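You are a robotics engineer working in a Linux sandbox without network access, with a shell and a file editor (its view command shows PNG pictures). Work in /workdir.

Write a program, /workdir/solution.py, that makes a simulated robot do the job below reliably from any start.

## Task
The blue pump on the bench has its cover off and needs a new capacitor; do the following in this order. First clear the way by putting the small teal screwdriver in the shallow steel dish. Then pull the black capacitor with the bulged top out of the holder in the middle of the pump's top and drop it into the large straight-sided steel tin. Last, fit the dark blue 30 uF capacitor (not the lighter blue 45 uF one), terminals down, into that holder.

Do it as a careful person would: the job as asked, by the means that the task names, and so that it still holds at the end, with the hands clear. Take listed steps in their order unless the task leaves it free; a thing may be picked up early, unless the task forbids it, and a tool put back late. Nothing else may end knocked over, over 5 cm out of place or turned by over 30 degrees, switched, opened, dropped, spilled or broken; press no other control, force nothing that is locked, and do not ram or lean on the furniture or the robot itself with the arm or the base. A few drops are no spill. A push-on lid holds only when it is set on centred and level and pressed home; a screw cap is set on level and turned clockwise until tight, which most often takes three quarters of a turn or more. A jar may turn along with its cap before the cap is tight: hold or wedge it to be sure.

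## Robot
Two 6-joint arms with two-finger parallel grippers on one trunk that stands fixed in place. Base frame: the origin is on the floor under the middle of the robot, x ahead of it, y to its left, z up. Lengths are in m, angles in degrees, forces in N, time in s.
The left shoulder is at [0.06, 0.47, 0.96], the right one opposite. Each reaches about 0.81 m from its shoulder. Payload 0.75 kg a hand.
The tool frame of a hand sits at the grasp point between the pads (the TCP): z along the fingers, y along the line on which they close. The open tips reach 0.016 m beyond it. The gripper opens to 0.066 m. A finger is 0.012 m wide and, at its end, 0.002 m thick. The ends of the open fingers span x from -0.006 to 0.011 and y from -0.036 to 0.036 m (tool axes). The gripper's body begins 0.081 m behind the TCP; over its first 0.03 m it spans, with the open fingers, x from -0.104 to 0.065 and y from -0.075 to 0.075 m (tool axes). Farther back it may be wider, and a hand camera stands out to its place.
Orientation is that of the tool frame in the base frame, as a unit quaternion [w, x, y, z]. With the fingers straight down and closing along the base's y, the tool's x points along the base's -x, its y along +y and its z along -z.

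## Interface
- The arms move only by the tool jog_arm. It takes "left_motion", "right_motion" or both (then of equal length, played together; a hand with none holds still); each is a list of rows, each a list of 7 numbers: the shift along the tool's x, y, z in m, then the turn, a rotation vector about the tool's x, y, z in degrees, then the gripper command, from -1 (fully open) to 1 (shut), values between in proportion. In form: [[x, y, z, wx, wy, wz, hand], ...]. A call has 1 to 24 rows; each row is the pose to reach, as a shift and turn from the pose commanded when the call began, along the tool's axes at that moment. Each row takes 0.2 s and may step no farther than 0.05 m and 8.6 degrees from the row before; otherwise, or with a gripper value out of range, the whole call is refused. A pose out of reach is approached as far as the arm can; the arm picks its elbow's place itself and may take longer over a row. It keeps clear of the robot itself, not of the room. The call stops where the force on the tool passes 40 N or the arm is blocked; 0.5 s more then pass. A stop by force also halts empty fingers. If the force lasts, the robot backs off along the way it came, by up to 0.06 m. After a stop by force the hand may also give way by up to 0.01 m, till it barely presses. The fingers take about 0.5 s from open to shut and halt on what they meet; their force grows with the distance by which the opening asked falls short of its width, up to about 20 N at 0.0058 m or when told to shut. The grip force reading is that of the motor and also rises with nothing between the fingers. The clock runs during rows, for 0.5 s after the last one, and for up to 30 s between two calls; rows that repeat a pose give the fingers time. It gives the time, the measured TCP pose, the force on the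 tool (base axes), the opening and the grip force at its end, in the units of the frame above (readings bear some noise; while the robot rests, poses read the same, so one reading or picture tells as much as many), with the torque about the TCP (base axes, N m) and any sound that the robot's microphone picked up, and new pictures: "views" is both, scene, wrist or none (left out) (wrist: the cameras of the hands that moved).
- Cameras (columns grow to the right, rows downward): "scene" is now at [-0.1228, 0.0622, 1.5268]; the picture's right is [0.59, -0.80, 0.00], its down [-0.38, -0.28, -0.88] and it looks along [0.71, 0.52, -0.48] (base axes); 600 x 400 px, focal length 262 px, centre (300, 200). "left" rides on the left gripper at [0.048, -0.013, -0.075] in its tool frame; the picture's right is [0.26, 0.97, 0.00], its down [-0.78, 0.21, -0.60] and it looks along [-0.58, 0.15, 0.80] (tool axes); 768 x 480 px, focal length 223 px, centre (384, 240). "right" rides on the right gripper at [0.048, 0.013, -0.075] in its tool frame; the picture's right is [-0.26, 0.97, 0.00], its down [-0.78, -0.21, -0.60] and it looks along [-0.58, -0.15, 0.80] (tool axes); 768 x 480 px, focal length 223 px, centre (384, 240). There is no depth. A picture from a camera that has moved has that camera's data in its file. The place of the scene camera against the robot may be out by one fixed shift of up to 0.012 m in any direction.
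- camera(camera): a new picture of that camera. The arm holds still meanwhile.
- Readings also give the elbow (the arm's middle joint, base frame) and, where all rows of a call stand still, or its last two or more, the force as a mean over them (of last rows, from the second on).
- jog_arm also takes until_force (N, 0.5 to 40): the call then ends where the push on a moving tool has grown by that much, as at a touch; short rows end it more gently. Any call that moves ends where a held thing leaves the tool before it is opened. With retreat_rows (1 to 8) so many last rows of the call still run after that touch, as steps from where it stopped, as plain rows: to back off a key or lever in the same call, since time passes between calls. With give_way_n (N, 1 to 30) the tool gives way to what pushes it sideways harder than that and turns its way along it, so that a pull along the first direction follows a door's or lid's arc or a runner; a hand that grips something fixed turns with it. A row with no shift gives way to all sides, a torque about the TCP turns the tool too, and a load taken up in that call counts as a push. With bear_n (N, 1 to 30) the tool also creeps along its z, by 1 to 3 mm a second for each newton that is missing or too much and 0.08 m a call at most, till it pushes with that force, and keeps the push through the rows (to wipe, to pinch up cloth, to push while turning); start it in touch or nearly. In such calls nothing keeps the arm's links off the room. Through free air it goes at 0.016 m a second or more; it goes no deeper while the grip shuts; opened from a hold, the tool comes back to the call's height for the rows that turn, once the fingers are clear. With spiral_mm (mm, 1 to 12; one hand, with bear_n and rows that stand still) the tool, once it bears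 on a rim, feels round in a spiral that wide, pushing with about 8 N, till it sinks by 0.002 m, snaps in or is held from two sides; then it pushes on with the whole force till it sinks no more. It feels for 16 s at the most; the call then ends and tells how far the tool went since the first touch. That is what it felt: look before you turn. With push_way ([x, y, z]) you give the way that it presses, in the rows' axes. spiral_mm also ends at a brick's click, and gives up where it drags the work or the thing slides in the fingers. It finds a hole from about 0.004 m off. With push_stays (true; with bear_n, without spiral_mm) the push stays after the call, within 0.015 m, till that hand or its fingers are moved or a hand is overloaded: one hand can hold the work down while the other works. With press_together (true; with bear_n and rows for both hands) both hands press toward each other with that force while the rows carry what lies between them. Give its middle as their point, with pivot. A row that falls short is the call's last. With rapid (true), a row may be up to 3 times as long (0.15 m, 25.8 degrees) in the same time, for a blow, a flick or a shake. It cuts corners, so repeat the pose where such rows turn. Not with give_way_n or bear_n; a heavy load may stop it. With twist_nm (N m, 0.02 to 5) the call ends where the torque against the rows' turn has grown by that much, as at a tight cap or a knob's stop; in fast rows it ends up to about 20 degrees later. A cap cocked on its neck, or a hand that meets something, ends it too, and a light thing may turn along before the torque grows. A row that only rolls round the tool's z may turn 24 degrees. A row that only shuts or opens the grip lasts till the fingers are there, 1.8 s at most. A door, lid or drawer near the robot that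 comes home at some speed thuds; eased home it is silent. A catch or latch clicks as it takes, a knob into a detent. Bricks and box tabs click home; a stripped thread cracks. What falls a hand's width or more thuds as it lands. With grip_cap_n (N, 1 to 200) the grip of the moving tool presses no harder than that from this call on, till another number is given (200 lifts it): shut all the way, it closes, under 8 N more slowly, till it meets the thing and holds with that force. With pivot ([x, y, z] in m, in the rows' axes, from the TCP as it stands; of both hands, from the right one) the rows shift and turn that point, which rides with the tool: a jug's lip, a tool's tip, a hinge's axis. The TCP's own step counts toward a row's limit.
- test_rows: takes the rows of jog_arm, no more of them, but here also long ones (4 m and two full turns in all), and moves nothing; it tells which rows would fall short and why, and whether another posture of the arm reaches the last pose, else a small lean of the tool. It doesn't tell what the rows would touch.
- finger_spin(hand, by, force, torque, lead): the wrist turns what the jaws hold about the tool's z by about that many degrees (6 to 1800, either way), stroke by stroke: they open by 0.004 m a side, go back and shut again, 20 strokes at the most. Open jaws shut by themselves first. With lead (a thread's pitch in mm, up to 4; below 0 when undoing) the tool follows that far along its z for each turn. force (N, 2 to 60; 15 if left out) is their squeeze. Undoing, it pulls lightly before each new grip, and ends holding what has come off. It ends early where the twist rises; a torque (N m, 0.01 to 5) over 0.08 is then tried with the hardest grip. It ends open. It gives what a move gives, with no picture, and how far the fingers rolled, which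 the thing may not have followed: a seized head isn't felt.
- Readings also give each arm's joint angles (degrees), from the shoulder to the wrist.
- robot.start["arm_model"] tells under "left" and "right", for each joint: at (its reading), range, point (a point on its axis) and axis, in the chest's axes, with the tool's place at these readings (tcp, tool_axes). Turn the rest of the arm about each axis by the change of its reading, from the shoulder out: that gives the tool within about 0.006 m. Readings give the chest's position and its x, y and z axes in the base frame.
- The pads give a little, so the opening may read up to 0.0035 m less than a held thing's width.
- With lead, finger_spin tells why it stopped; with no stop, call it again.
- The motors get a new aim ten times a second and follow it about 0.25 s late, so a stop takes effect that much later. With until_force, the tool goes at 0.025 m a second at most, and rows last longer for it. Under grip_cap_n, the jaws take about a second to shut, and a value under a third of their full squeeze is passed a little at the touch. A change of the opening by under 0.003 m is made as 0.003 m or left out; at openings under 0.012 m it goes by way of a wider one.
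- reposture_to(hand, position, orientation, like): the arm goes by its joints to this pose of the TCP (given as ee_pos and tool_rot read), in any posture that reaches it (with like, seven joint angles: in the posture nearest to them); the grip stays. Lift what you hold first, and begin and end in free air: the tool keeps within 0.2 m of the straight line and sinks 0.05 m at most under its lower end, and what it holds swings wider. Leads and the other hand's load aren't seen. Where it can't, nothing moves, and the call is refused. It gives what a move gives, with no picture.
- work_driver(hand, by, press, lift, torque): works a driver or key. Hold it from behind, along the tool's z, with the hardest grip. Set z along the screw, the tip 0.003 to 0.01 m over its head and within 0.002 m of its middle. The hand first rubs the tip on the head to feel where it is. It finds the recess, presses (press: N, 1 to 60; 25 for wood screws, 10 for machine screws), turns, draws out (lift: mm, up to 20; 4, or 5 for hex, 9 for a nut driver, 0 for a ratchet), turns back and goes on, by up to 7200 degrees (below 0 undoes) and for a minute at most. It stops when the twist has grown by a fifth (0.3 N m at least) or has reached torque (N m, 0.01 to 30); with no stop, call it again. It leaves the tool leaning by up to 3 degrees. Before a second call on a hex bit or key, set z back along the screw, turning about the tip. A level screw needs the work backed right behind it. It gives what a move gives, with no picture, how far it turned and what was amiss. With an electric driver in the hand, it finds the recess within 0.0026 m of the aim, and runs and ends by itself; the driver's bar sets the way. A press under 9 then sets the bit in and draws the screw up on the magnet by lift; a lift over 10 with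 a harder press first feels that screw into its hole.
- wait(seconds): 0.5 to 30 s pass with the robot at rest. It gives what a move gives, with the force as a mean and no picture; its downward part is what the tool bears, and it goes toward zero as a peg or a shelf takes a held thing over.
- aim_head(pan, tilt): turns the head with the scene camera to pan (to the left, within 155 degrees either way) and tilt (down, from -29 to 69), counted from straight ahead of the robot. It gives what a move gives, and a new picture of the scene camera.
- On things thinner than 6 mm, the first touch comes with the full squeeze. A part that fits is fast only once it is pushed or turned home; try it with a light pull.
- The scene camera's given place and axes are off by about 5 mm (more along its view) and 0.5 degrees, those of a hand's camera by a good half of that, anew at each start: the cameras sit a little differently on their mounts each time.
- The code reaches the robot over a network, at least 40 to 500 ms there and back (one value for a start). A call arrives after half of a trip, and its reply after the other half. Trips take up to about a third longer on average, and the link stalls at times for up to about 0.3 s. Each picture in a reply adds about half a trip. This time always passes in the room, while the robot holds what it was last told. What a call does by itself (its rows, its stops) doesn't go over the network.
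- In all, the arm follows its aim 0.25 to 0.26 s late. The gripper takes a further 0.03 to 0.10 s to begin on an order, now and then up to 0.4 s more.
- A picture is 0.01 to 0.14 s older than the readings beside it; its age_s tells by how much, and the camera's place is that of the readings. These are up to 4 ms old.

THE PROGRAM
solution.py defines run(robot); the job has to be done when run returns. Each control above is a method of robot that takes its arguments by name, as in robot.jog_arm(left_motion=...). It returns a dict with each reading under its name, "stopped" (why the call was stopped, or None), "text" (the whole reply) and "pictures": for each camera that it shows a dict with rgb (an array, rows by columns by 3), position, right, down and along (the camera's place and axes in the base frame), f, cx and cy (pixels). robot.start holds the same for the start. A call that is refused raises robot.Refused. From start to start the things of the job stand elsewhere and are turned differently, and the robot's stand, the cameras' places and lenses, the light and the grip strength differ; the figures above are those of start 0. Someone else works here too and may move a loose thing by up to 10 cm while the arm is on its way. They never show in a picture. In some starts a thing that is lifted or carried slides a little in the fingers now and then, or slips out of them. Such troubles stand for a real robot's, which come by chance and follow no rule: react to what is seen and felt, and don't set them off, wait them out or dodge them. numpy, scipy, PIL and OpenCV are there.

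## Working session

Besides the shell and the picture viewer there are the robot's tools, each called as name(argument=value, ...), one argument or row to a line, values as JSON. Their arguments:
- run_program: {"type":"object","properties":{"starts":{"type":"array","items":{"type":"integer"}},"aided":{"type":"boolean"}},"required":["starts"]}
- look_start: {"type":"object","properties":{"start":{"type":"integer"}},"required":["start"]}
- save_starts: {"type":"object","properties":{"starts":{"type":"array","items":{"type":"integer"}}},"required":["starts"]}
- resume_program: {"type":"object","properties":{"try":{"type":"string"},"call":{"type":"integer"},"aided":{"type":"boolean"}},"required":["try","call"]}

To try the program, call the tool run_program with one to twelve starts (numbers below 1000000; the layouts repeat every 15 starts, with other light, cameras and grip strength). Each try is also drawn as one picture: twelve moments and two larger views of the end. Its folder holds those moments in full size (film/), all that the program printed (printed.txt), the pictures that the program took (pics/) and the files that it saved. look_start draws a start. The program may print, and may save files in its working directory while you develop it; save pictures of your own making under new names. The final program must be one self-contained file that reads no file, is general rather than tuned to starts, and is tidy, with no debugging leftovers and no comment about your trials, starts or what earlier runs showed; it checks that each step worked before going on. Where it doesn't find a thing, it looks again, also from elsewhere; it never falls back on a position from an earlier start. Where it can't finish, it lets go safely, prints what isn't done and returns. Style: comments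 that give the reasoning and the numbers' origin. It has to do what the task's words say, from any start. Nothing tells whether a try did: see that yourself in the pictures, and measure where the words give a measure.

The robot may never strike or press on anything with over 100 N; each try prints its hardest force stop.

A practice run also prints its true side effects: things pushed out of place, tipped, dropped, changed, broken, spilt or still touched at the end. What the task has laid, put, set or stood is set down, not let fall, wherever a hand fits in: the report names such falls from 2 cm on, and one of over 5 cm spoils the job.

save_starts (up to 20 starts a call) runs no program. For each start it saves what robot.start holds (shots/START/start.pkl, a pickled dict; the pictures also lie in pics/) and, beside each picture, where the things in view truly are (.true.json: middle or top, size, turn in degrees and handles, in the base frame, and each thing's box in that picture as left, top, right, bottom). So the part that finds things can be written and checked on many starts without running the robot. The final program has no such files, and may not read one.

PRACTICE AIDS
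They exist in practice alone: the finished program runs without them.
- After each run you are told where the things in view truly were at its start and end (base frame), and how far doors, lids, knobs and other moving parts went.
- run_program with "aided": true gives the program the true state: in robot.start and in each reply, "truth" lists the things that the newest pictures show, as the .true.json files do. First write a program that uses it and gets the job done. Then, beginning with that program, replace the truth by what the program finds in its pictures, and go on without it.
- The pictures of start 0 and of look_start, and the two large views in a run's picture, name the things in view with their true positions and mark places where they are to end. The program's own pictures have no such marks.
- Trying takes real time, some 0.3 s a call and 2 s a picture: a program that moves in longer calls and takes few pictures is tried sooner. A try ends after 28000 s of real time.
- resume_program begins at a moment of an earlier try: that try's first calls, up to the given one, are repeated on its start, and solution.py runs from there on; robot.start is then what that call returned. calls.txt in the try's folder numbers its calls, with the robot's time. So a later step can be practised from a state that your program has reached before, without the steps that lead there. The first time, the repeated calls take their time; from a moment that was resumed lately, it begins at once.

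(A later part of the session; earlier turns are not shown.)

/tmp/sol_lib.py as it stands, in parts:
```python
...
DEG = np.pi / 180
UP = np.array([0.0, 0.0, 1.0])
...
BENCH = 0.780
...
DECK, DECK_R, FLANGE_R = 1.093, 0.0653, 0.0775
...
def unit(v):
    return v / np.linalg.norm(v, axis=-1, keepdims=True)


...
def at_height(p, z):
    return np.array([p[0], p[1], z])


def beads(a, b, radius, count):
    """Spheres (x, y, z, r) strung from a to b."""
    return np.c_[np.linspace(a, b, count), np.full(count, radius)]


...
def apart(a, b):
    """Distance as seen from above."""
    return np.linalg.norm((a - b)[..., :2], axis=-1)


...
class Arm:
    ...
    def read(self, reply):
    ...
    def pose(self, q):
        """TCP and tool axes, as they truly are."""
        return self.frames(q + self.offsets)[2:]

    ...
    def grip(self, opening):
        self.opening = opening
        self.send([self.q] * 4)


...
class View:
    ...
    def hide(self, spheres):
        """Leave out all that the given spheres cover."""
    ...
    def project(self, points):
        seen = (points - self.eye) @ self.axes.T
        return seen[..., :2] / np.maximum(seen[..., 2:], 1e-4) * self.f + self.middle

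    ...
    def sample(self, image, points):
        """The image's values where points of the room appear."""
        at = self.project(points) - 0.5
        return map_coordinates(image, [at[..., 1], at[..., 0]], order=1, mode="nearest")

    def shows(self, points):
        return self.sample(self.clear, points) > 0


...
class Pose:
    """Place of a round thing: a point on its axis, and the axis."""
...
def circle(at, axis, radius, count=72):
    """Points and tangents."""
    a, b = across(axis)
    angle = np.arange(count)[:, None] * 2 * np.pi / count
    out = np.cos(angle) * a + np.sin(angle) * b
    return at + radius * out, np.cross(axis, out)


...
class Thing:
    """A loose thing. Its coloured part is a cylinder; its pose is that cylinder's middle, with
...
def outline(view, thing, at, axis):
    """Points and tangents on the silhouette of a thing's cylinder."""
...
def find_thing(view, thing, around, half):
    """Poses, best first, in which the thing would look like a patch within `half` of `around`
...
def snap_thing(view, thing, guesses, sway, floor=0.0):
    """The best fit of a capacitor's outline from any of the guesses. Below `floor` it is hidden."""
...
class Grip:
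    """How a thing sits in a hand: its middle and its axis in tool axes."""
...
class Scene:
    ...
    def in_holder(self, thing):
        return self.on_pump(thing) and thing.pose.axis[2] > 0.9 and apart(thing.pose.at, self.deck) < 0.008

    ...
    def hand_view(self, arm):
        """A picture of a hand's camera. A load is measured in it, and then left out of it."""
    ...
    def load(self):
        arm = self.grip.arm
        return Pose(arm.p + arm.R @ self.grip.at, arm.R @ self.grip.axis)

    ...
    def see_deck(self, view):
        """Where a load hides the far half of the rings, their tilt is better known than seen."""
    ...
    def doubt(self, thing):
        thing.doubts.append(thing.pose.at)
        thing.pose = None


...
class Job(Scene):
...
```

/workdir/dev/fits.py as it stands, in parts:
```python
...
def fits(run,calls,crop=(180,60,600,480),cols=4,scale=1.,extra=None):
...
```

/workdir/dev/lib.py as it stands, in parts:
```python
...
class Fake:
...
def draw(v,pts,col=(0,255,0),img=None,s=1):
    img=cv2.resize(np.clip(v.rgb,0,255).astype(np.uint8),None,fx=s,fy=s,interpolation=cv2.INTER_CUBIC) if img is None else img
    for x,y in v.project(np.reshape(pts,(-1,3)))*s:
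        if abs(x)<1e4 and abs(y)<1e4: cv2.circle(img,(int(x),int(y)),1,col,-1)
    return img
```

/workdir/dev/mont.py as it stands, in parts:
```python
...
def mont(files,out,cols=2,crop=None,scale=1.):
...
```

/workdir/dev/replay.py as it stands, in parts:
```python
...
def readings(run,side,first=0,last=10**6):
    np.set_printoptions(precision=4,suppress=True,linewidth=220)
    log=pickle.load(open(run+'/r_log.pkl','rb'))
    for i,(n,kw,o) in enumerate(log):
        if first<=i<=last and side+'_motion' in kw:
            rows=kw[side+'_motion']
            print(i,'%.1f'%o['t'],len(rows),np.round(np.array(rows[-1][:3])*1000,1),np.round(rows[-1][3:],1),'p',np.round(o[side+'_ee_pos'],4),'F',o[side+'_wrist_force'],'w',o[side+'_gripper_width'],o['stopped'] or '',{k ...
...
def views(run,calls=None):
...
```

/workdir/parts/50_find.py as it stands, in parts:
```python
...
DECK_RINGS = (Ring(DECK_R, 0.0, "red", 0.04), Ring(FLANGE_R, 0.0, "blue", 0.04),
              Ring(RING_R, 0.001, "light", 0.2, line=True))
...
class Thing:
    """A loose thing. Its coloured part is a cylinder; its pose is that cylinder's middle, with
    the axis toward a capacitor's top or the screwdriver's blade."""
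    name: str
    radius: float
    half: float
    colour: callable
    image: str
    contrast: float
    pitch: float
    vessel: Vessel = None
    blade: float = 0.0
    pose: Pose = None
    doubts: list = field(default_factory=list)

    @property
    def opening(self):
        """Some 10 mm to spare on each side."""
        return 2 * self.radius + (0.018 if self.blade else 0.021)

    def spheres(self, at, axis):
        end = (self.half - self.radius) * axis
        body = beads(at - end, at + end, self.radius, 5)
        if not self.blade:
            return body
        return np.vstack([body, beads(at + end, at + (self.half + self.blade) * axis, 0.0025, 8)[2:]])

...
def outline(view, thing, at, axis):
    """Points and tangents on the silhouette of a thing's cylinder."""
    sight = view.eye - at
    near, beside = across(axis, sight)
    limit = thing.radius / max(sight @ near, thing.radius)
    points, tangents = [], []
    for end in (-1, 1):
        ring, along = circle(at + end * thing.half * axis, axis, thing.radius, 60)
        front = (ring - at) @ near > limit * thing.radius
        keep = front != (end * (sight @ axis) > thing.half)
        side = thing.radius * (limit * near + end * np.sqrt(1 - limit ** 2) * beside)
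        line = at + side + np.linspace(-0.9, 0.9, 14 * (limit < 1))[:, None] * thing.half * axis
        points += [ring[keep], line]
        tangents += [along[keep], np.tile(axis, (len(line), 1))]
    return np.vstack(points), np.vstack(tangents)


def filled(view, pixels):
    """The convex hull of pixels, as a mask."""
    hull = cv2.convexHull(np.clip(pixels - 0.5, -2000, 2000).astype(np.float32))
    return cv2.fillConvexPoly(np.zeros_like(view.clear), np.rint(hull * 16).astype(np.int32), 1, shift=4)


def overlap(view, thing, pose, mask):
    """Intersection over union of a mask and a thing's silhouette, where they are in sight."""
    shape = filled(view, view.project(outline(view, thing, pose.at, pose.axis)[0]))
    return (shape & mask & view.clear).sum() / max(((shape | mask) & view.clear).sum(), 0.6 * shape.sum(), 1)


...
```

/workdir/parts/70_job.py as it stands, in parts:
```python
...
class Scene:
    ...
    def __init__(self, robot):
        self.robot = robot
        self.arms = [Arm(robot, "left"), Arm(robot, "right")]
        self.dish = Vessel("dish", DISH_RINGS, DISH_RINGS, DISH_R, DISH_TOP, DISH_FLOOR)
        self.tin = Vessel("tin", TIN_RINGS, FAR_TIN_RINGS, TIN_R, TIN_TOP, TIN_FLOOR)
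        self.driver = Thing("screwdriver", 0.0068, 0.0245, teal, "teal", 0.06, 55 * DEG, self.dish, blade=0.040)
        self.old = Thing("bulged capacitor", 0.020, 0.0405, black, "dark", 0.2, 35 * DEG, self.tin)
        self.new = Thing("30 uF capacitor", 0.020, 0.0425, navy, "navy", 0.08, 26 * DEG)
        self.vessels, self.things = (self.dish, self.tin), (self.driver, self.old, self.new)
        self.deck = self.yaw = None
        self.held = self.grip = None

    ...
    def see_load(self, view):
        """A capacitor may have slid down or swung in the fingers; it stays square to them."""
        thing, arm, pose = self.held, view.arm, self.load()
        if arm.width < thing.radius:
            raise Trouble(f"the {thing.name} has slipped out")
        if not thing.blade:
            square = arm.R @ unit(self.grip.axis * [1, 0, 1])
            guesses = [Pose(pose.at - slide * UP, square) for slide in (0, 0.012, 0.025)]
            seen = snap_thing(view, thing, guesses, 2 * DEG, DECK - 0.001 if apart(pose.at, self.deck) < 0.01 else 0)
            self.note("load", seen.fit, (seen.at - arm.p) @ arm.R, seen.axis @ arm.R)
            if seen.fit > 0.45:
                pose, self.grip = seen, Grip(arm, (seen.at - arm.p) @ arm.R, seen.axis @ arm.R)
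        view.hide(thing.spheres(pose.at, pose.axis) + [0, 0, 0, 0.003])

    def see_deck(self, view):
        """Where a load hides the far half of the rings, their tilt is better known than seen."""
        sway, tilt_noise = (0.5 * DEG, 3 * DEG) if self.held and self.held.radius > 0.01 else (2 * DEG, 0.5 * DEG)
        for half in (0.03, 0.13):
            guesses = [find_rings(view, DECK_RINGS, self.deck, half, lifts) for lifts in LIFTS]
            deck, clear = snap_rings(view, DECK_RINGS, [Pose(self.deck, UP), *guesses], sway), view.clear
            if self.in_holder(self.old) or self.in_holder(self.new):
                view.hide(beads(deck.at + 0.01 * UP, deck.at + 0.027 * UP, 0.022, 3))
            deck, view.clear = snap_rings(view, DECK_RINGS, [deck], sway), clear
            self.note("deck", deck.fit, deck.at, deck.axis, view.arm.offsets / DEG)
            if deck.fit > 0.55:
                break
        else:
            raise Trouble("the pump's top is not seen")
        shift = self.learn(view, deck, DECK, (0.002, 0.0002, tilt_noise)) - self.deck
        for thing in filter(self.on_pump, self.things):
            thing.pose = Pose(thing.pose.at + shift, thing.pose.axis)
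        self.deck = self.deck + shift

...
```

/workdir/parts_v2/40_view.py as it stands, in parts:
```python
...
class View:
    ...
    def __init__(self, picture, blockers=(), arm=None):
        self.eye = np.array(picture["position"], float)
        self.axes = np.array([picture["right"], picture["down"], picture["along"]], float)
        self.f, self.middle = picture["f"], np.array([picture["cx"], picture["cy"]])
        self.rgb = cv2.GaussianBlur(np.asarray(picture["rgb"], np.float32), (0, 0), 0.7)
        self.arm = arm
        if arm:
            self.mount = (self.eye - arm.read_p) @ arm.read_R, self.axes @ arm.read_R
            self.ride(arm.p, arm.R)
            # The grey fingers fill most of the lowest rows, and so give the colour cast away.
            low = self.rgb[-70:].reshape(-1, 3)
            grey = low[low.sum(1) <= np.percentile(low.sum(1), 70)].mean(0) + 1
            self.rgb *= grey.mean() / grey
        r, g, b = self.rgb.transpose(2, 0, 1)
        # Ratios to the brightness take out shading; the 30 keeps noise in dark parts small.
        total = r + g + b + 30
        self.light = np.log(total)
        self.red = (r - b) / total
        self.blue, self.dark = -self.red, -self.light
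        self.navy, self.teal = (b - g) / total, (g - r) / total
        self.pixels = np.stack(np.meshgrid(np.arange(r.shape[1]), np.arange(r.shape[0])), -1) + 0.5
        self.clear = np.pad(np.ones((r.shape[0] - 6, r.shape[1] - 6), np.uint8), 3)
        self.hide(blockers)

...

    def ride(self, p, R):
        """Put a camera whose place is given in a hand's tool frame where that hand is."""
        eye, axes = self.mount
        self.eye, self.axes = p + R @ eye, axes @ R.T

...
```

```bash
cd /workdir && python3 -c "
from dev.fits import *
readings('runs/017_start7','left',86,139)
j=fits('runs/017_start7',[89,91,93,97,111,113,134,138],crop=(300,150,480,350),cols=4,scale=2.4)
" | cut -c1-140
```

```text
88 127.6 2 [-1.6 -1.   5.1] [ 0.2 -0.7 -0.4  1. ] p [0.3866 0.7777 1.1619] F [20.4, 7.2, 7.9] w 0.0372  
90 129.0 2 [-5.4 -0.6  4.7] [ 0.2 -0.1  0.9  1. ] p [0.3852 0.7775 1.1555] F [18.1, 7.1, 7.9] w 0.0372  
92 130.5 2 [-4.6  0.4  4.7] [-0.3 -1.7  3.1  1. ] p [0.3867 0.7781 1.1514] F [15.5, 5.6, 5.0] w 0.0372  
94 131.9 2 [-5.6 -1.   4.2] [ 0.3 -0.5  1.3  1. ] p [0.3865 0.7782 1.1514] F [24.3, 9.7, 13.6] w 0.0372  
96 133.5 2 [-5.8 -0.8  4.1] [ 0.3 -0.4  1.4  1. ] p [0.3862 0.7782 1.1514] F [25.1, 9.8, 18.2] w 0.0372  
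98 135.1 2 [ 8.4  7.2 -5.6] [ 0.8 -0.   0.8  1. ] p [0.3846 0.777  1.1527] F [-16.1, -7.5, -11.8] w 0.0371  
99 136.1 2 [ 15.5   3.8 -14.2] [ 1.6  1.6 -3.4  1. ] p [0.3873 0.7806 1.173 ] F [-17.3, -6.0, -13.0] w 0.0371  
101 137.5 1 [ 0.7 -7.4 -5.2] [-2.4 -0.8 -2.8  1. ] p [0.3884 0.7788 1.1683] F [19.2, 9.0, 9.2] w 0.0371  
104 139.7 2 [-0.6 -2.1  5.2] [ 0.6 -0.3 -0.6  1. ] p [0.3877 0.7791 1.1658] F [19.6, 7.5, 9.2] w 0.0371  
106 141.2 2 [-2.  -0.8  3.6] [ 0.3 -0.   0.2  1. ] p [0.3856 0.7801 1.1629] F [18.7, 7.2, 8.7] w 0.0371  
108 142.7 2 [-0.1  0.8  0.8] [-0.2  0.2  1.9  1. ] p [0.3856 0.7801 1.1618] F [16.6, 6.9, 7.2] w 0.0371  
110 144.2 2 [-6.8  1.   3.4] [0.1 0.4 0.2 1. ] p [0.3869 0.7799 1.1569] F [14.0, 7.7, 7.5] w 0.0371  
112 145.8 2 [-3.8 -1.9  6.5] [ 0.6 -0.  -0.3  1. ] p [0.3867 0.7802 1.1504] F [21.2, 8.2, 11.5] w 0.0371  
114 147.3 2 [-5.9 -1.2  4.8] [ 0.4 -0.6  1.1  1. ] p [0.386  0.7808 1.1505] F [22.5, 7.4, 15.6] w 0.0371  
116 148.9 2 [-6.9  0.   3. ] [ 0.2 -0.1  2.   1. ] p [0.3865 0.7799 1.1501] F [24.3, 9.1, 20.4] w 0.0371  
118 150.4 2 [10.7  6.  -7.2] [0.7 0.3 0.6 1. ] p [0.3852 0.7795 1.1544] F [-16.4, -8.4, -12.1] w 0.0371  
119 151.6 2 [ 13.5   1.5 -12.5] [ 0.2  0.8 -2.1  1. ] p [0.3864 0.7801 1.1719] F [-19.1, -6.9, -12.2] w 0.0371  
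121 152.9 1 [ 2.5 -7.1 -4.8] [-2.   0.5 -1.6  1. ] p [0.3886 0.7793 1.1667] F [20.2, 9.5, 10.1] w 0.0371  
122 153.7 1 [ 1.4 -3.2  0.6] [ 0.1 -0.2 -0.3  1. ] p [0.3855 0.7784 1.1683] F [17.9, 7.5, 6.9] w 0.0371  
125 155.7 2 [-5.2  1.7  0.4] [-0.3 -0.3  0.4  1. ] p [0.3863 0.7778 1.1649] F [19.8, 8.6, 8.5] w 0.0371  
127 157.3 2 [-1.9 -0.3  3.4] [ 0.1 -0.3 -0.2  1. ] p [0.3867 0.7775 1.1612] F [20.4, 8.0, 9.3] w 0.0371  
129 158.8 2 [ 3.2  2.2 -3.3] [-0.8 -0.1 -0.5  1. ] p [0.3874 0.7773 1.1626] F [-0.7, -1.7, -9.9] w 0.0371  
131 160.3 2 [0.1 0.1 1.5] [-0.1 -0.4 -0.9  1. ] p [0.3877 0.778  1.1619] F [4.2, 0.1, -5.1] w 0.0371  
133 161.9 2 [-7.9 -2.8  8.2] [ 0.9 -1.3  0.1  1. ] p [0.3867 0.7779 1.1529] F [19.9, 7.3, 8.1] w 0.0371  
135 163.5 2 [-6.5  0.6  2.9] [0.1 0.4 0.7 1. ] p [0.3864 0.7787 1.1486] F [16.4, 7.9, 7.5] w 0.0371  
137 165.0 2 [-6.5 -0.6  3.6] [0.3 0.  1.1 1. ] p [0.3872 0.7764 1.1424] F [17.6, 8.7, 8.1] w 0.0371  
139 169.7 18 [0. 0. 0.] [0. 0. 0. 1.] p [0.3862 0.7762 1.1089] F [15.3, 7.6, 9.8] w 0.0371  {'bear_n': 3}
ended End('end of log at jog_arm')
```

View /workdir/pics/m.png

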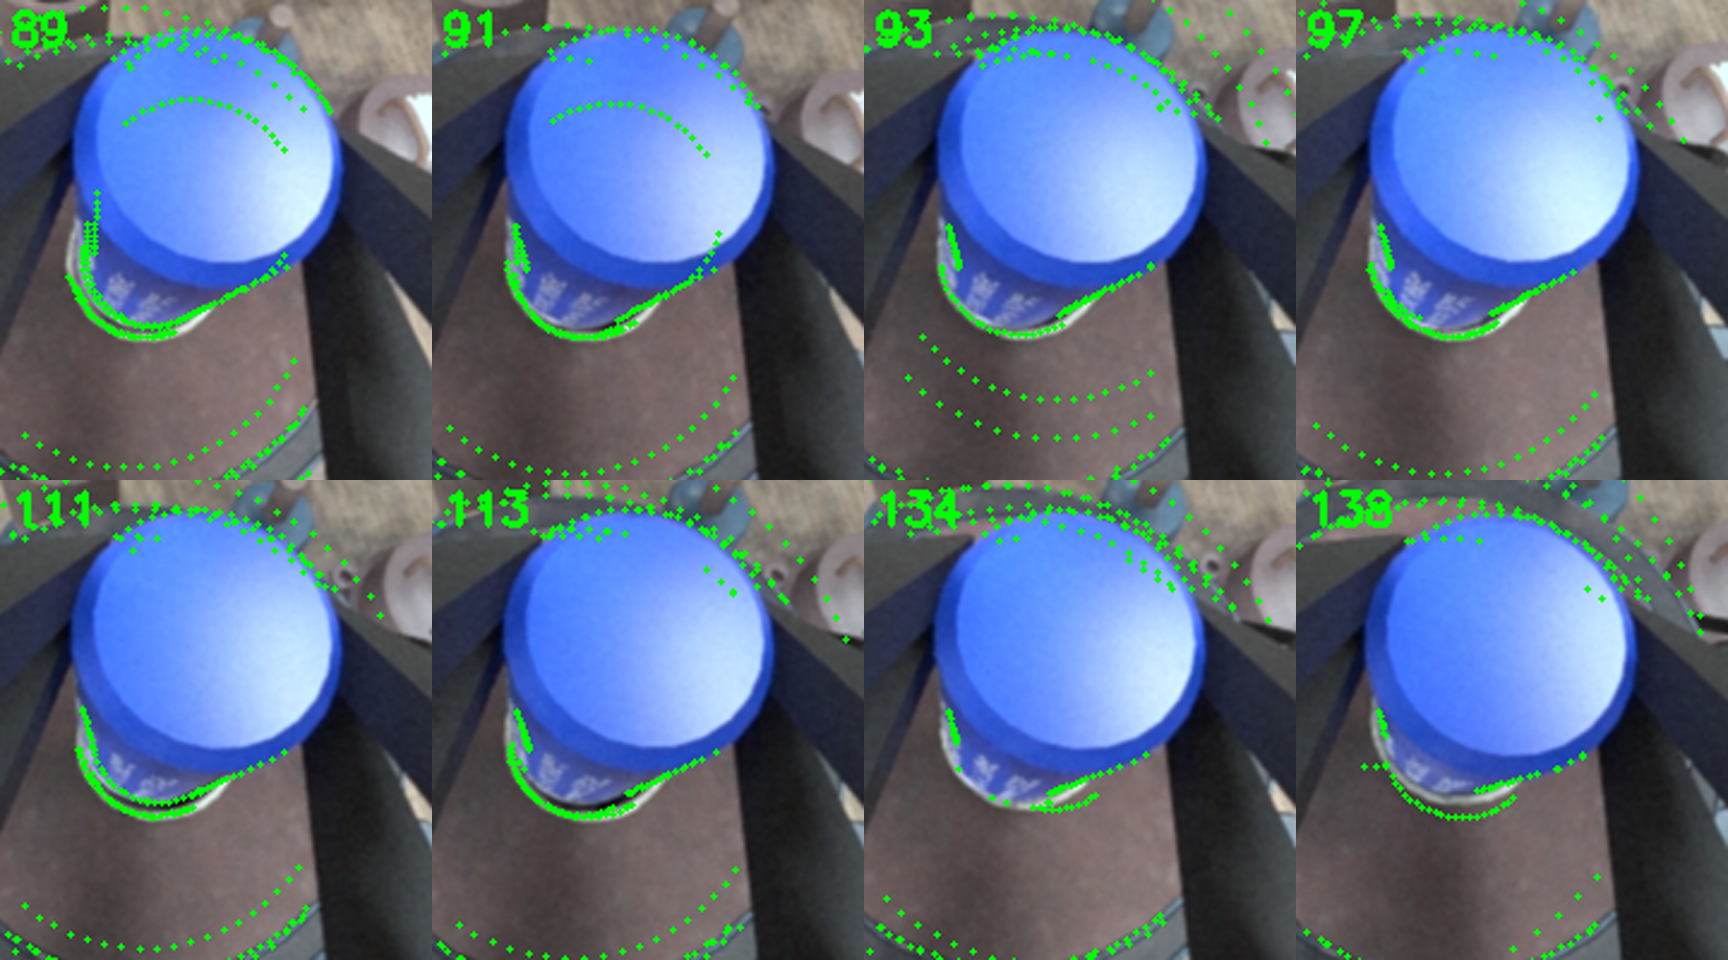

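```bash
cd /workdir && python3 - <<'E'
from dev.replay import *
ims=[]
for run,c in (('017_start1',73),('017_start1',103),('017_start6',None),('016_start9',58),('016_start7',80),('012_start5',75)):
    if c is None:
        import re
        c=[int(l.split()[0]) for l in open('runs/%s/trace.txt'%run) if '30 uF capacitor ((' in l][-1]
    log=pickle.load(open('runs/%s/r_log.pkl'%run,'rb')); a=np.array(list(log[c][2]['pictures'].values())[0]['rgb'])
    ims.append(a.copy())
mont(ims,'/workdir/pics/m.png',cols=3,crop=(300,135,470,305),scale=3.3)
E
```

```text
(no output)
```

View /workdir/pics/m.png

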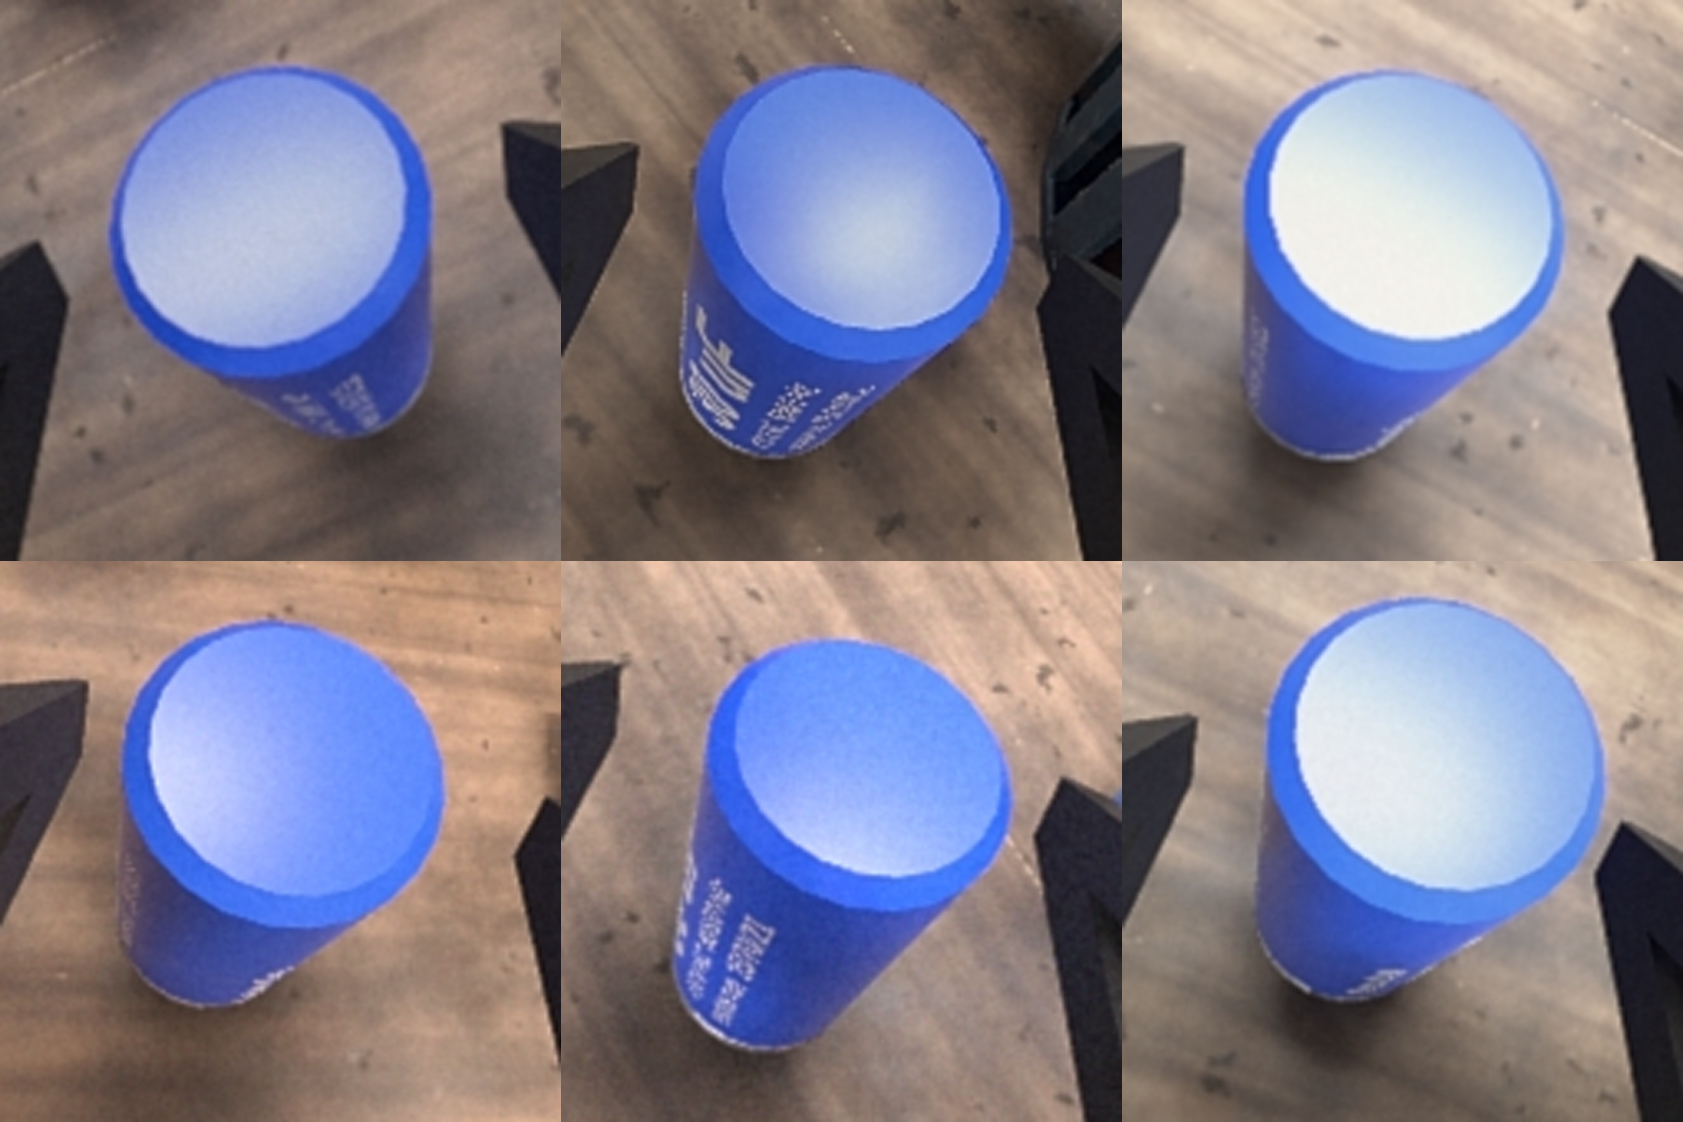

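```bash
cd /workdir && cat > dev/t21.py <<'E'
"""Length of the blue sleeve, and height of its top edge when seated."""
from dev.obs import *
from scipy.optimize import least_squares
np.set_printoptions(precision=1,suppress=True,linewidth=220)
def edge_px(v,thing,at,axis,img):
    pts,tan=outline(v,thing,at,axis); k=v.shows(pts); pts,tan=pts[k],tan[k]; sight=pts-v.eye
    out=unit(np.cross(tan,sight)); out*=np.sign(((pts-at)*out).sum(1,keepdims=True)); px=np.linalg.norm(sight,axis=1,keepdims=True)/v.f
    st=np.arange(-6,6.01,.25); prof=v.sample(img,pts[:,None]+(out*px)[:,None]*st[:,None]); sig=prof[:,:-6]-prof[:,6:]
    b=sig.argmax(1); ok=sig.max(1)>.05
    return (pts+out*px*st[b+3][:,None])[ok]
def dist(v,P,at,axis,half,r=.02):
    t=Thing('',r,half,None,'',0,0); o=v.project(outline(v,t,at,axis)[0]); h=cv2.convexHull((o*1).astype(np.float32))
    return np.array([cv2.pointPolygonTest(h,(float(x),float(y)),True) for x,y in v.project(P)])
new=Thing("30 uF capacitor", 0.020, 0.0425, navy, "navy", 0.08, 26 * DEG)
for run in ('017_start1','017_start2','017_start6','017_start7','016_start9','016_start7'):
    calls=sorted({int(l.split()[0]) for l in open('runs/%s/trace.txt'%run) if '30 uF capacitor ((' in l})
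    for v in views('runs/'+run,calls):
        c=[p for p in find_thing(v,new,at_height(v.arm.p,BENCH),.2) if p.axis[2]>.7]
        if not c: continue
        p=snap_thing(v,new,c[:1],3*DEG)
        if p.fit<.7: continue
        s=''
        for img in (v.navy,v.rgb[...,2]/255-v.rgb[...,0]/255):
            P=edge_px(v,new,p.at,p.axis,img)
            f=lambda x:dist(v,P,p.at+x[:3]/1e3,unit(p.axis+[x[3]/57,x[4]/57,0]),x[5]/1e3)
            r=least_squares(f,[0,0,0,0,0,42.5],loss='cauchy',f_scale=.4,diff_step=None,x_scale=1,jac=lambda x:np.array([(f(x+d)-f(x-d))/.1 for d in .05*np.eye(6)]).T)
            s+=' | %s %.2f'%(r.x,np.median(np.abs(r.fun)))
        print(run,v.i,'%.0f'%(1e3*np.linalg.norm(p.at-v.eye)),s)
E
python3 -m dev.t21
```

```text
017_start1 69 240  | [-0.2  0.   1.4  0.8 -0.  40.4] 0.16 | [-0.5 -0.1  0.7  0.1  0.1 41.8] 0.18
017_start1 71 175  | [-0.3  0.1  2.2  0.7  0.  40.1] 0.17 | [-0.6  0.1  1.9  0.5 -0.1 40.7] 0.13
017_start1 73 131  | [-0.  -0.   1.6  0.   0.1 40.8] 0.20 | [-0.5 -0.   3.   0.3  0.1 39.7] 0.12
017_start1 93 252  | [ 0.3  0.3 -0.3 -0.4 -0.2 42.5] 0.25 | [-1.  -1.1  3.5  2.1  2.6 37.9] 0.13
017_start1 99 239  | [-0.7 -0.4  2.7  1.4  0.7 39.6] 0.22 | [-0.8 -0.2  1.9  3.3  1.6 38.6] 0.12
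017_start1 101 169  | [-1.  -0.4  5.3  2.1  0.9 37.1] 0.18 | [-0.6 -0.1  3.1  2.7  1.1 38.2] 0.08
017_start1 103 130  | [-0.5 -0.2  6.2  1.3  0.5 36.2] 0.20 | [-0.4  0.1  4.7  1.7  0.3 37.2] 0.17
017_start2 60 237  | [ 0.4  1.4 -3.1 -0.8 -1.1 44.9] 0.26 | [ 0.2 -2.5  5.8  0.7  3.4 36.8] 0.14
017_start2 62 168  | [ 0.1  0.2 -0.4 -0.1 -0.1 42.6] 0.20 | [ 0.  -1.9  5.5  0.8  2.3 37.2] 0.15
017_start2 85 232  | [-0.  -0.2  1.3  0.4  0.3 40.8] 0.26 | [-0.6 -1.1  3.8  3.2  2.8 37.1] 0.14
017_start2 90 231  | [-0.9 -0.4  3.9  2.2  0.9 38.3] 0.28 | [-0.6 -0.5  3.   3.1  2.4 37.5] 0.17
017_start2 93 172  | [-0.6 -0.7  4.9  1.3  1.2 37.7] 0.28 | [-0.4 -0.7  3.4  1.6  1.6 38.4] 0.13
017_start2 96 134  | [ 0.1 -0.  -0.3 -0.1  0.  42.7] 0.23 | [-0.6  0.2  4.8  1.3  0.1 37.5] 0.11
017_start6 58 241  | [ 0.7  0.1 -1.9 -0.5 -0.1 43.9] 0.30 | [-0.9 -0.4  1.4  0.9  0.6 41. ] 0.24
017_start6 60 174  | [-0.1  0.   1.3  0.8  0.1 40.8] 0.16 | [-1.  -0.1  3.7  1.1  0.2 39.4] 0.17
017_start6 62 131  | [ 0.3 -0.2 -1.8 -0.5  0.2 44.2] 0.17 | [-0.5 -0.1  3.1  0.8  0.3 39.6] 0.12
017_start7 63 235  | [-0.4 -0.1  3.6  1.2  4.  36.7] 0.20 | [-0.3 -0.5  1.9  0.7  2.6 39.2] 0.19
017_start7 65 173  | [-0.2 -0.   1.9  0.2  0.7 40.3] 0.16 | [-0.5 -0.5  2.   0.6  1.1 40.4] 0.13
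017_start7 67 135  | [ 0.   0.1  0.5 -0.1  0.1 41.9] 0.19 | [-1.1 -0.3  4.1  1.   0.9 38.4] 0.13
016_start9 54 237  | [ 0.5 -0.3 -0.7 -0.3  0.3 42.7] 0.21 | [-2.9  1.2  7.8  3.5 -1.7 35.6] 0.13
016_start9 56 170  | [-0.6  0.3  3.   1.  -0.6 39.4] 0.19 | [-2.   0.7  6.7  2.5 -0.9 36.3] 0.09
016_start9 58 130  | [ 0.1 -0.1 -0.2  0.1  0.1 42.6] 0.20 | [-0.6 -0.   2.2  1.   0.  40.3] 0.16
016_start7 65 271  | [ 0.4  3.7 -6.1 -0.1  4.8 39.3] 0.26 | [ 0.5  2.  -4.2 -0.6  4.2 39.8] 0.10
016_start7 70 240  | [-0.2 -0.9  3.8 -0.2  4.  37.9] 0.22 | [ 0.1 -0.3  0.7 -0.3  1.4 41.3] 0.17
016_start7 74 165  | [-0.2 -0.4  2.   0.1  1.4 40.3] 0.23 | [-0.3 -1.   2.3  0.1  2.  40.3] 0.18
016_start7 80 132  | [-0.3 -0.3  2.   0.2  0.6 40.6] 0.23 | [-0.6 -0.9  2.6  0.5  1.4 40.2] 0.15
```

```bash
cd /workdir && python3 - <<'E'
from dev.ed import sub
sub('40','''    def ride(self, p, R):''','''    def mask(self, pixels):
        """The convex hull of pixels."""
        hull = cv2.convexHull(np.clip(pixels - 0.5, -2000, 2000).astype(np.float32))
        return cv2.fillConvexPoly(np.zeros_like(self.clear), np.rint(hull * 16).astype(np.int32), 1, shift=4)

    def ride(self, p, R):''')
s=open('parts/50_find.py').read()
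a=s.index('def filled('); b=s.index('def overlap(')
s=s[:a]+'''def hide_thing(view, thing, pose, floor=0.0):
    """Leave out what a thing covers, with its blade or dome and 1 mm to spare, down to `floor`."""
    ends = (thing.terminals - thing.half, thing.half + max(thing.blade, 0.004))
    points = np.vstack([circle(pose.at + end * pose.axis, pose.axis, thing.radius + 0.001)[0] for end in ends])
    view.clear = view.clear & (1 - view.mask(view.project(np.maximum(points, [-np.inf, -np.inf, floor]))))


'''+s[b:]
s=s.replace('filled(view, ','view.mask(')
open('parts/50_find.py','w').write(s)
sub('70','filled(view, ','view.mask(')
sub('50','''    """A loose thing. Its coloured part is a cylinder; its pose is that cylinder's middle, with
    the axis toward a capacitor's top or the screwdriver's blade."""''','''    """A loose thing. Its body is a cylinder, coloured all but the `terminals` at its foot; its pose
    is that cylinder's middle, with the axis toward a capacitor's top or the screwdriver's blade."""''')
sub('50','''    blade: float = 0.0
''','''    blade: float = 0.0
    terminals: float = 0.0
''')
sub('50','''    for end in (-1, 1):
        ring, along = circle(at + end * thing.half * axis, axis, thing.radius, 60)
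''','''    for end in (-1, 1):
        ring, along = circle(at + end * half * axis, axis, thing.radius, 60)
''')
sub('50','''    """Points and tangents on the silhouette of a thing's cylinder."""
''','''    """Points and tangents on the silhouette of a thing's coloured part."""
    at, half = at + thing.terminals / 2 * axis, thing.half - thing.terminals / 2
''')
sub('50','keep = front != (end * (sight @ axis) > thing.half)','keep = front != (end * (sight @ axis) > half)')
sub('50','[:, None] * thing.half * axis','[:, None] * half * axis')
sub('70','0.020, 0.0405, black, "dark", 0.2, 35 * DEG, self.tin)','0.020, 0.0405, black, "dark", 0.2, 35 * DEG, self.tin, terminals=0.0065)')
sub('70','0.020, 0.0425, navy, "navy", 0.08, 26 * DEG)','0.020, 0.0412, navy, "navy", 0.08, 26 * DEG, terminals=0.0065)')
sub('40','''        self.navy, self.teal = (b - g) / total, (g - r) / total
''','''        self.teal = (g - r) / total
        # Blur would shift the edge of a ratio toward the darker side, and this one has to be exact.
        self.navy = (b - g) / total.mean()
''')
sub('70','''        if not thing.blade:
            square = arm.R @ unit(self.grip.axis * [1, 0, 1])
''','''        floor = DECK if apart(pose.at, self.deck) < 0.01 else 0
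        if not thing.blade:
            square = arm.R @ unit(self.grip.axis * [1, 0, 1])
''')
sub('70','2 * DEG, DECK - 0.001 if apart(pose.at, self.deck) < 0.01 else 0)','2 * DEG, floor)')
sub('70','        view.hide(thing.spheres(pose.at, pose.axis) + [0, 0, 0, 0.003])\n','        hide_thing(view, thing, pose, floor)\n')
sub('70','''            if self.in_holder(self.old) or self.in_holder(self.new):
                view.hide(beads(deck.at + 0.01 * UP, deck.at + 0.027 * UP, 0.022, 3))
''','''            for thing in filter(self.in_holder, self.things):
                hide_thing(view, thing, Pose(deck.at + thing.pose.at - self.deck, UP), deck.at[2])
''')
E
cat > dev/t22.py <<'E'
"""Foot against holder in the recorded insertion pictures, by the present code."""
from dev.obs import *
np.set_printoptions(precision=1,suppress=True,linewidth=220)
def feet(run,draw_at=()):
    tr=[l.split(None,2) for l in open('runs/%s/trace.txt'%run) if l[0].isdigit()]
    num=lambda s:np.array(re.findall(r'-?\d+\.?\d*(?:e-?\d+)?',s),float)
    calls=[int(l[0]) for l in tr if l[1]=='foot']; log=pickle.load(open('runs/%s/r_log.pkl'%run,'rb'))
    job=Job(Fake(log[0][2])); job.note=lambda *a:notes.append(a); side=log[calls[0]][1]['camera']; arm=job.arms[side=='right']
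    d=[num(l[2]) for l in tr if l[1]=='deck' and int(l[0])==calls[0]][0]; g=[num(l[2]) for l in tr if l[1]=='load' and int(l[0])==calls[0]][0]
    job.deck=at_height(d[1:4],DECK)
    if len(d)>12: arm.offsets=d[7:13]*DEG; arm.doubt[:6,:6]*=.1
    job.held=job.new; job.grip=Grip(arm,g[1:4],unit(g[4:7])); job.arm=arm; ims=[]
    for c in calls:
        for l in log[:c+1]:
            if side+'_ee_pos' in l[2]: last=l[2]
        arm.read(last); notes=[]
        job.robot.camera=lambda camera:log[c][2]
        v=job.hand_view(arm); job.see_deck(v); pose=job.load(); foot=pose.at-job.new.half*pose.axis-job.deck
        print(run,c,'load %.2f deck %.2f'%(notes[0][1],notes[1][1]),'foot',foot*1e3,'lean',pose.axis[:2]/DEG,'grip',job.grip.at*1e3,'z %.4f'%last[side+'_ee_pos'][2],'was',[l[2].split(']')[0] for l in tr if l[1]=='foot' and int(l[0])==c][0])
        if c in draw_at:
            im=draw(v,np.zeros((0,3)),s=3)
            for r in DECK_RINGS:
                P=circle(job.deck+r.rise*UP,UP,r.radius)[0]; draw(v,P[v.shows(P)],img=im,s=3)
            draw(v,outline(v,job.new,pose.at,pose.axis)[0],(255,0,0),im,3); ims.append(im)
    return ims
if __name__=='__main__':
    for run in sys.argv[1:]: feet(run)
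E
python3 -m dev.t22 017_start7 017_start1 017_start2 017_start6
```

```text
017_start7 83 load 0.92 deck 0.93 foot [-0.9 -1.7 20.1] lean [1.2 0.8] grip [-21.4  -1.6  18.3] z 1.1747 was [0.0 -0.7 17.0
017_start7 86 load 0.93 deck 0.91 foot [-0.4 -2.1 11.3] lean [0.8 0.3] grip [-22.1  -1.6  18.3] z 1.1653 was [0.1 -1.1 8.4
017_start7 87 load 0.93 deck 0.90 foot [-0.2 -2.3 11.2] lean [0.8 0.2] grip [-22.2  -1.6  18.2] z 1.1653 was [0.2 -1.3 8.4
017_start7 89 load 0.93 deck 0.90 foot [-0.3 -1.1  7. ] lean [0.1 0.7] grip [-22.   -1.7  19. ] z 1.1619 was [0.7 0.0 4.6
017_start7 91 load 0.94 deck 0.91 foot [-1.9 -1.8  0.9] lean [0.7 0.9] grip [-22.3  -1.4  18.7] z 1.1555 was [1.2341 1.8135 -1.4850
017_start7 93 load 0.93 deck 0.85 foot [-1.9 -2.2 -3.4] lean [1.8 2.2] grip [-21.6  -1.2  19.1] z 1.1514 was [1.4 1.4 -5.4
017_start7 95 load 0.91 deck 0.83 foot [-1.9 -2.3 -3. ] lean [1.6 2. ] grip [-21.6  -1.2  18.8] z 1.1514 was [1.3 1.5 -5.5
017_start7 97 load 0.93 deck 0.83 foot [-1.9 -2.3 -2.8] lean [1.4 2.2] grip [-21.6  -1.3  18.7] z 1.1514 was [1.6 1.7 -5.4
017_start7 100 load 0.88 deck 0.91 foot [-3.5  0.6 16.9] lean [3.1 1.2] grip [-21.4  -1.2  19.5] z 1.1730 was [-3.0 1.9 13.9
017_start7 102 load 0.92 deck 0.91 foot [ 0.  -0.8 13.3] lean [1.  0.8] grip [-21.4  -1.1  19.2] z 1.1683 was [0.8 0.5 10.6
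017_start7 103 load 0.92 deck 0.91 foot [ 0.  -0.9 13.4] lean [1.  0.7] grip [-21.5  -1.1  19.2] z 1.1683 was [0.9 0.3 10.7
017_start7 105 load 0.92 deck 0.89 foot [-0.2 -0.7 10.2] lean [0.6 0.9] grip [-21.9  -1.5  19.9] z 1.1658 was [0.7 0.4 7.8
017_start7 107 load 0.92 deck 0.90 foot [-1.8 -0.1  7.1] lean [0.6 1.1] grip [-21.8  -1.3  19.9] z 1.1629 was [0.3 1.1 4.8
017_start7 109 load 0.86 deck 0.87 foot [-3.1 -0.3  6.6] lean [1.8 1.5] grip [-21.4  -1.1  19.4] z 1.1618 was [-0.6 0.8 4.1
017_start7 111 load 0.84 deck 0.89 foot [-2.2 -0.2  1.9] lean [2.2 1.2] grip [-21.6  -1.   19.5] z 1.1569 was [0.4307 0.9508 -0.0934
017_start7 113 load 0.87 deck 0.90 foot [-1.7 -0.  -4.2] lean [1.7 1.3] grip [-21.5  -1.3  19.1] z 1.1504 was [1.3 2.3 -6.1
017_start7 115 load 0.91 deck 0.90 foot [-1.8 -0.1 -3.7] lean [1.4 1.7] grip [-21.7  -1.   18.5] z 1.1505 was [1.5 2.6 -5.9
017_start7 117 load 0.89 deck 0.91 foot [-1.7 -0.3 -4. ] lean [1.9 1.4] grip [-21.9  -1.2  18.5] z 1.1501 was [1.6 2.4 -6.2
017_start7 120 load 0.84 deck 0.91 foot [-3.5 -0.6 16.2] lean [2.9 1.5] grip [-21.3  -0.7  18.8] z 1.1719 was [-1.1 0.4 13.0
017_start7 123 load 0.83 deck 0.89 foot [-3.3 -1.1 12.1] lean [2.  0.5] grip [-21.7  -1.   19.3] z 1.1683 was [-1.4 0.1 9.7
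017_start7 124 load 0.83 deck 0.90 foot [-3.5 -1.1 12.3] lean [2.1 0.5] grip [-21.8  -1.1  19.3] z 1.1683 was [-1.0 -0.4 9.6
017_start7 126 load 0.87 deck 0.89 foot [-2.8 -1.8 10.2] lean [2.1 0.5] grip [-21.6  -0.7  18.9] z 1.1649 was [-0.7 -0.9 7.7
017_start7 128 load 0.86 deck 0.87 foot [-2.5 -1.8  6.5] lean [2.2 0.5] grip [-21.2  -0.9  19.4] z 1.1612 was [-0.6 -1.2 4.1
017_start7 130 load 0.93 deck 0.86 foot [-1.1 -2.4  7.5] lean [1.6 0.7] grip [-21.9  -0.6  19.3] z 1.1626 was [-0.6 -1.9 5.2
017_start7 132 load 0.91 deck 0.89 foot [-0.4 -1.9  7.1] lean [1. 1.] grip [-21.6  -1.2  19.1] z 1.1619 was [0.5 -0.8 4.6
017_start7 134 load 0.95 deck 0.89 foot [-1.1 -3.  -2.8] lean [0.7 1.9] grip [-22.1  -1.2  20.1] z 1.1529 was [0.3 -0.9 -5.2
017_start7 136 load 0.91 deck 0.92 foot [-0.6 -1.4 -6.3] lean [0.7 1.3] grip [-22.1  -0.7  19.4] z 1.1486 was [1.0 0.4 -8.7
017_start7 138 load 1.00 deck 0.86 foot [ -0.6  -1.4 -12.5] lean [ 1.6 -0.3] grip [-21.3  -0.5  20. ] z 1.1424 was [-0.5 -1.7 -15.2
017_start7 140 load 1.00 deck 0.83 foot [ -2.8   0.  -44.9] lean [ 2.8 -1.2] grip [-20.9  -1.4  20.2] z 1.1089 was [-1.3 -2.6 -47.2
017_start1 121 load 0.75 deck 0.88 foot [ 0.5 -0.  17.8] lean [ 0.1 -0.7] grip [-21.4   1.2  19.7] z 1.1811 was [0.7 -1.3 14.9
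017_start1 124 load 0.80 deck 0.87 foot [-0.2  1.4 10.6] lean [ 0.6 -1.1] grip [-20.9   1.   19.2] z 1.1734 was [-0.2 0.2 8.0
017_start1 125 load 0.81 deck 0.89 foot [-0.4  1.5 12. ] lean [ 0.4 -0.8] grip [-20.5   1.2  18.4] z 1.1734 was [-0.4 0.3 9.4
017_start1 127 load 0.84 deck 0.89 foot [0.3 2.2 9. ] lean [-0.1 -1. ] grip [-21.7   0.9  19.8] z 1.1718 was [0.4 1.0 6.5
017_start1 129 load 0.79 deck 0.87 foot [-0.1  0.9  6.3] lean [ 0.1 -0.5] grip [-21.5   0.8  19.7] z 1.1692 was [-0.1 -0.3 3.6
017_start1 131 load 0.79 deck 0.86 foot [ 0.1  0.8 -2.4] lean [ 0.3 -0.7] grip [-21.7   0.8  20. ] z 1.1604 was [-0.6 0.9 -5.2
017_start1 133 load 0.73 deck 0.87 foot [  0.6   0.7 -11.1] lean [ 0.3 -0.9] grip [-21.6   1.   19.6] z 1.1516 was [-0.5 1.7 -13.2
017_start1 135 load 0.78 deck 0.81 foot [ -0.4  -0.5 -45.8] lean [0.1 1.1] grip [-21.4   1.5  19.7] z 1.1161 was [-3.4 0.2 -49.1
017_start2 111 load 0.86 deck 0.88 foot [ 0.2  1.2 16.5] lean [ 0.1 -0.6] grip [-21.1   1.4  22.8] z 1.1906 was [0.5 0.6 13.7
017_start2 114 load 0.90 deck 0.87 foot [ 0.1  1.8 12.4] lean [-0.1 -0.6] grip [-20.1   0.9  21.3] z 1.1849 was [0.4 1.3 9.8
017_start2 115 load 0.91 deck 0.87 foot [ 0.1  1.8 13.3] lean [-0.2 -0.6] grip [-19.6   1.   20.6] z 1.1849 was [0.4 1.3 10.6
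017_start2 117 load 0.86 deck 0.88 foot [-0.9  0.1  9.7] lean [ 0.3 -0.8] grip [-21.1   1.6  22.3] z 1.1837 was [-0.7 -0.5 7.3
017_start2 119 load 0.87 deck 0.88 foot [0.3 0.8 7.5] lean [-0.  -0.5] grip [-20.6   1.1  21.7] z 1.1805 was [0.8 0.0 4.8
017_start2 121 load 0.92 deck 0.87 foot [-0.2  1.4  2. ] lean [ 0.1 -0.8] grip [-21.    0.9  22.3] z 1.1751 was [0.0666 0.7293 -0.6537
017_start2 123 load 0.79 deck 0.89 foot [-0.8  0.6 -5.4] lean [ 0.2 -1.1] grip [-20.4   1.4  22.2] z 1.1675 was [0.4 1.7 -7.7
017_start2 125 load 0.68 deck 0.89 foot [ -1.5  -0.3 -12.9] lean [0.9 0.2] grip [-20.6   1.   21.6] z 1.1599 was [-1.7 -1.7 -15.6
017_start2 127 load 0.84 deck 0.83 foot [ -1.3  -2.4 -45.2] lean [-0.4  2. ] grip [-20.6   1.4  22.2] z 1.1269 was [-1.5 -4.1 -48.1
017_start6 77 load 0.77 deck 0.89 foot [ 0.1  0.6 17.6] lean [ 0.6 -0.7] grip [-12.5   1.2  18.2] z 1.1836 was [0.6 0.1 15.0
017_start6 80 load 0.80 deck 0.88 foot [-1.   0.2 11.1] lean [ 0.1 -0.4] grip [-12.7   1.1  17.7] z 1.1768 was [-0.3 -0.2 8.7
017_start6 81 load 0.80 deck 0.88 foot [-1.   0.3 11.3] lean [-0.  -0.4] grip [-12.7   1.   17.6] z 1.1768 was [-0.4 -0.1 8.8
017_start6 83 load 0.77 deck 0.88 foot [-0.3  0.5  5.7] lean [ 0.1 -0.4] grip [-12.4   1.2  17.9] z 1.1712 was [0.6 -0.0 3.2
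017_start6 85 load 0.82 deck 0.87 foot [-0.9  0.9  0.9] lean [ 0.2 -0.8] grip [-12.6   0.8  18. ] z 1.1662 was [-0.4697 0.7901 -1.6851
017_start6 87 load 0.74 deck 0.88 foot [-1.1 -0.  -7.1] lean [ 0.4 -0.4] grip [-12.6   0.9  18. ] z 1.1583 was [-0.1 1.3 -9.4
017_start6 89 load 0.74 deck 0.85 foot [ -1.3  -0.5 -13.6] lean [0.8 0.6] grip [-13.3   0.9  17.7] z 1.1523 was [-0.7 -0.3 -16.1
017_start6 91 load 0.97 deck 0.83 foot [ -1.3  -1.2 -44.8] lean [-0.6  1.3] grip [-12.7   0.5  17.4] z 1.1197 was [-0.8 -1.3 -47.2
```

```bash
cd /workdir && python3 - <<'E' >/dev/null
from dev.t22 import *
ims=feet('017_start7',[87,93,111,115,132,136])
mont(ims,'/workdir/pics/m.png',cols=3,crop=(310*3,205*3,430*3,310*3),scale=1.55)
E
```

```text
(no output)
```

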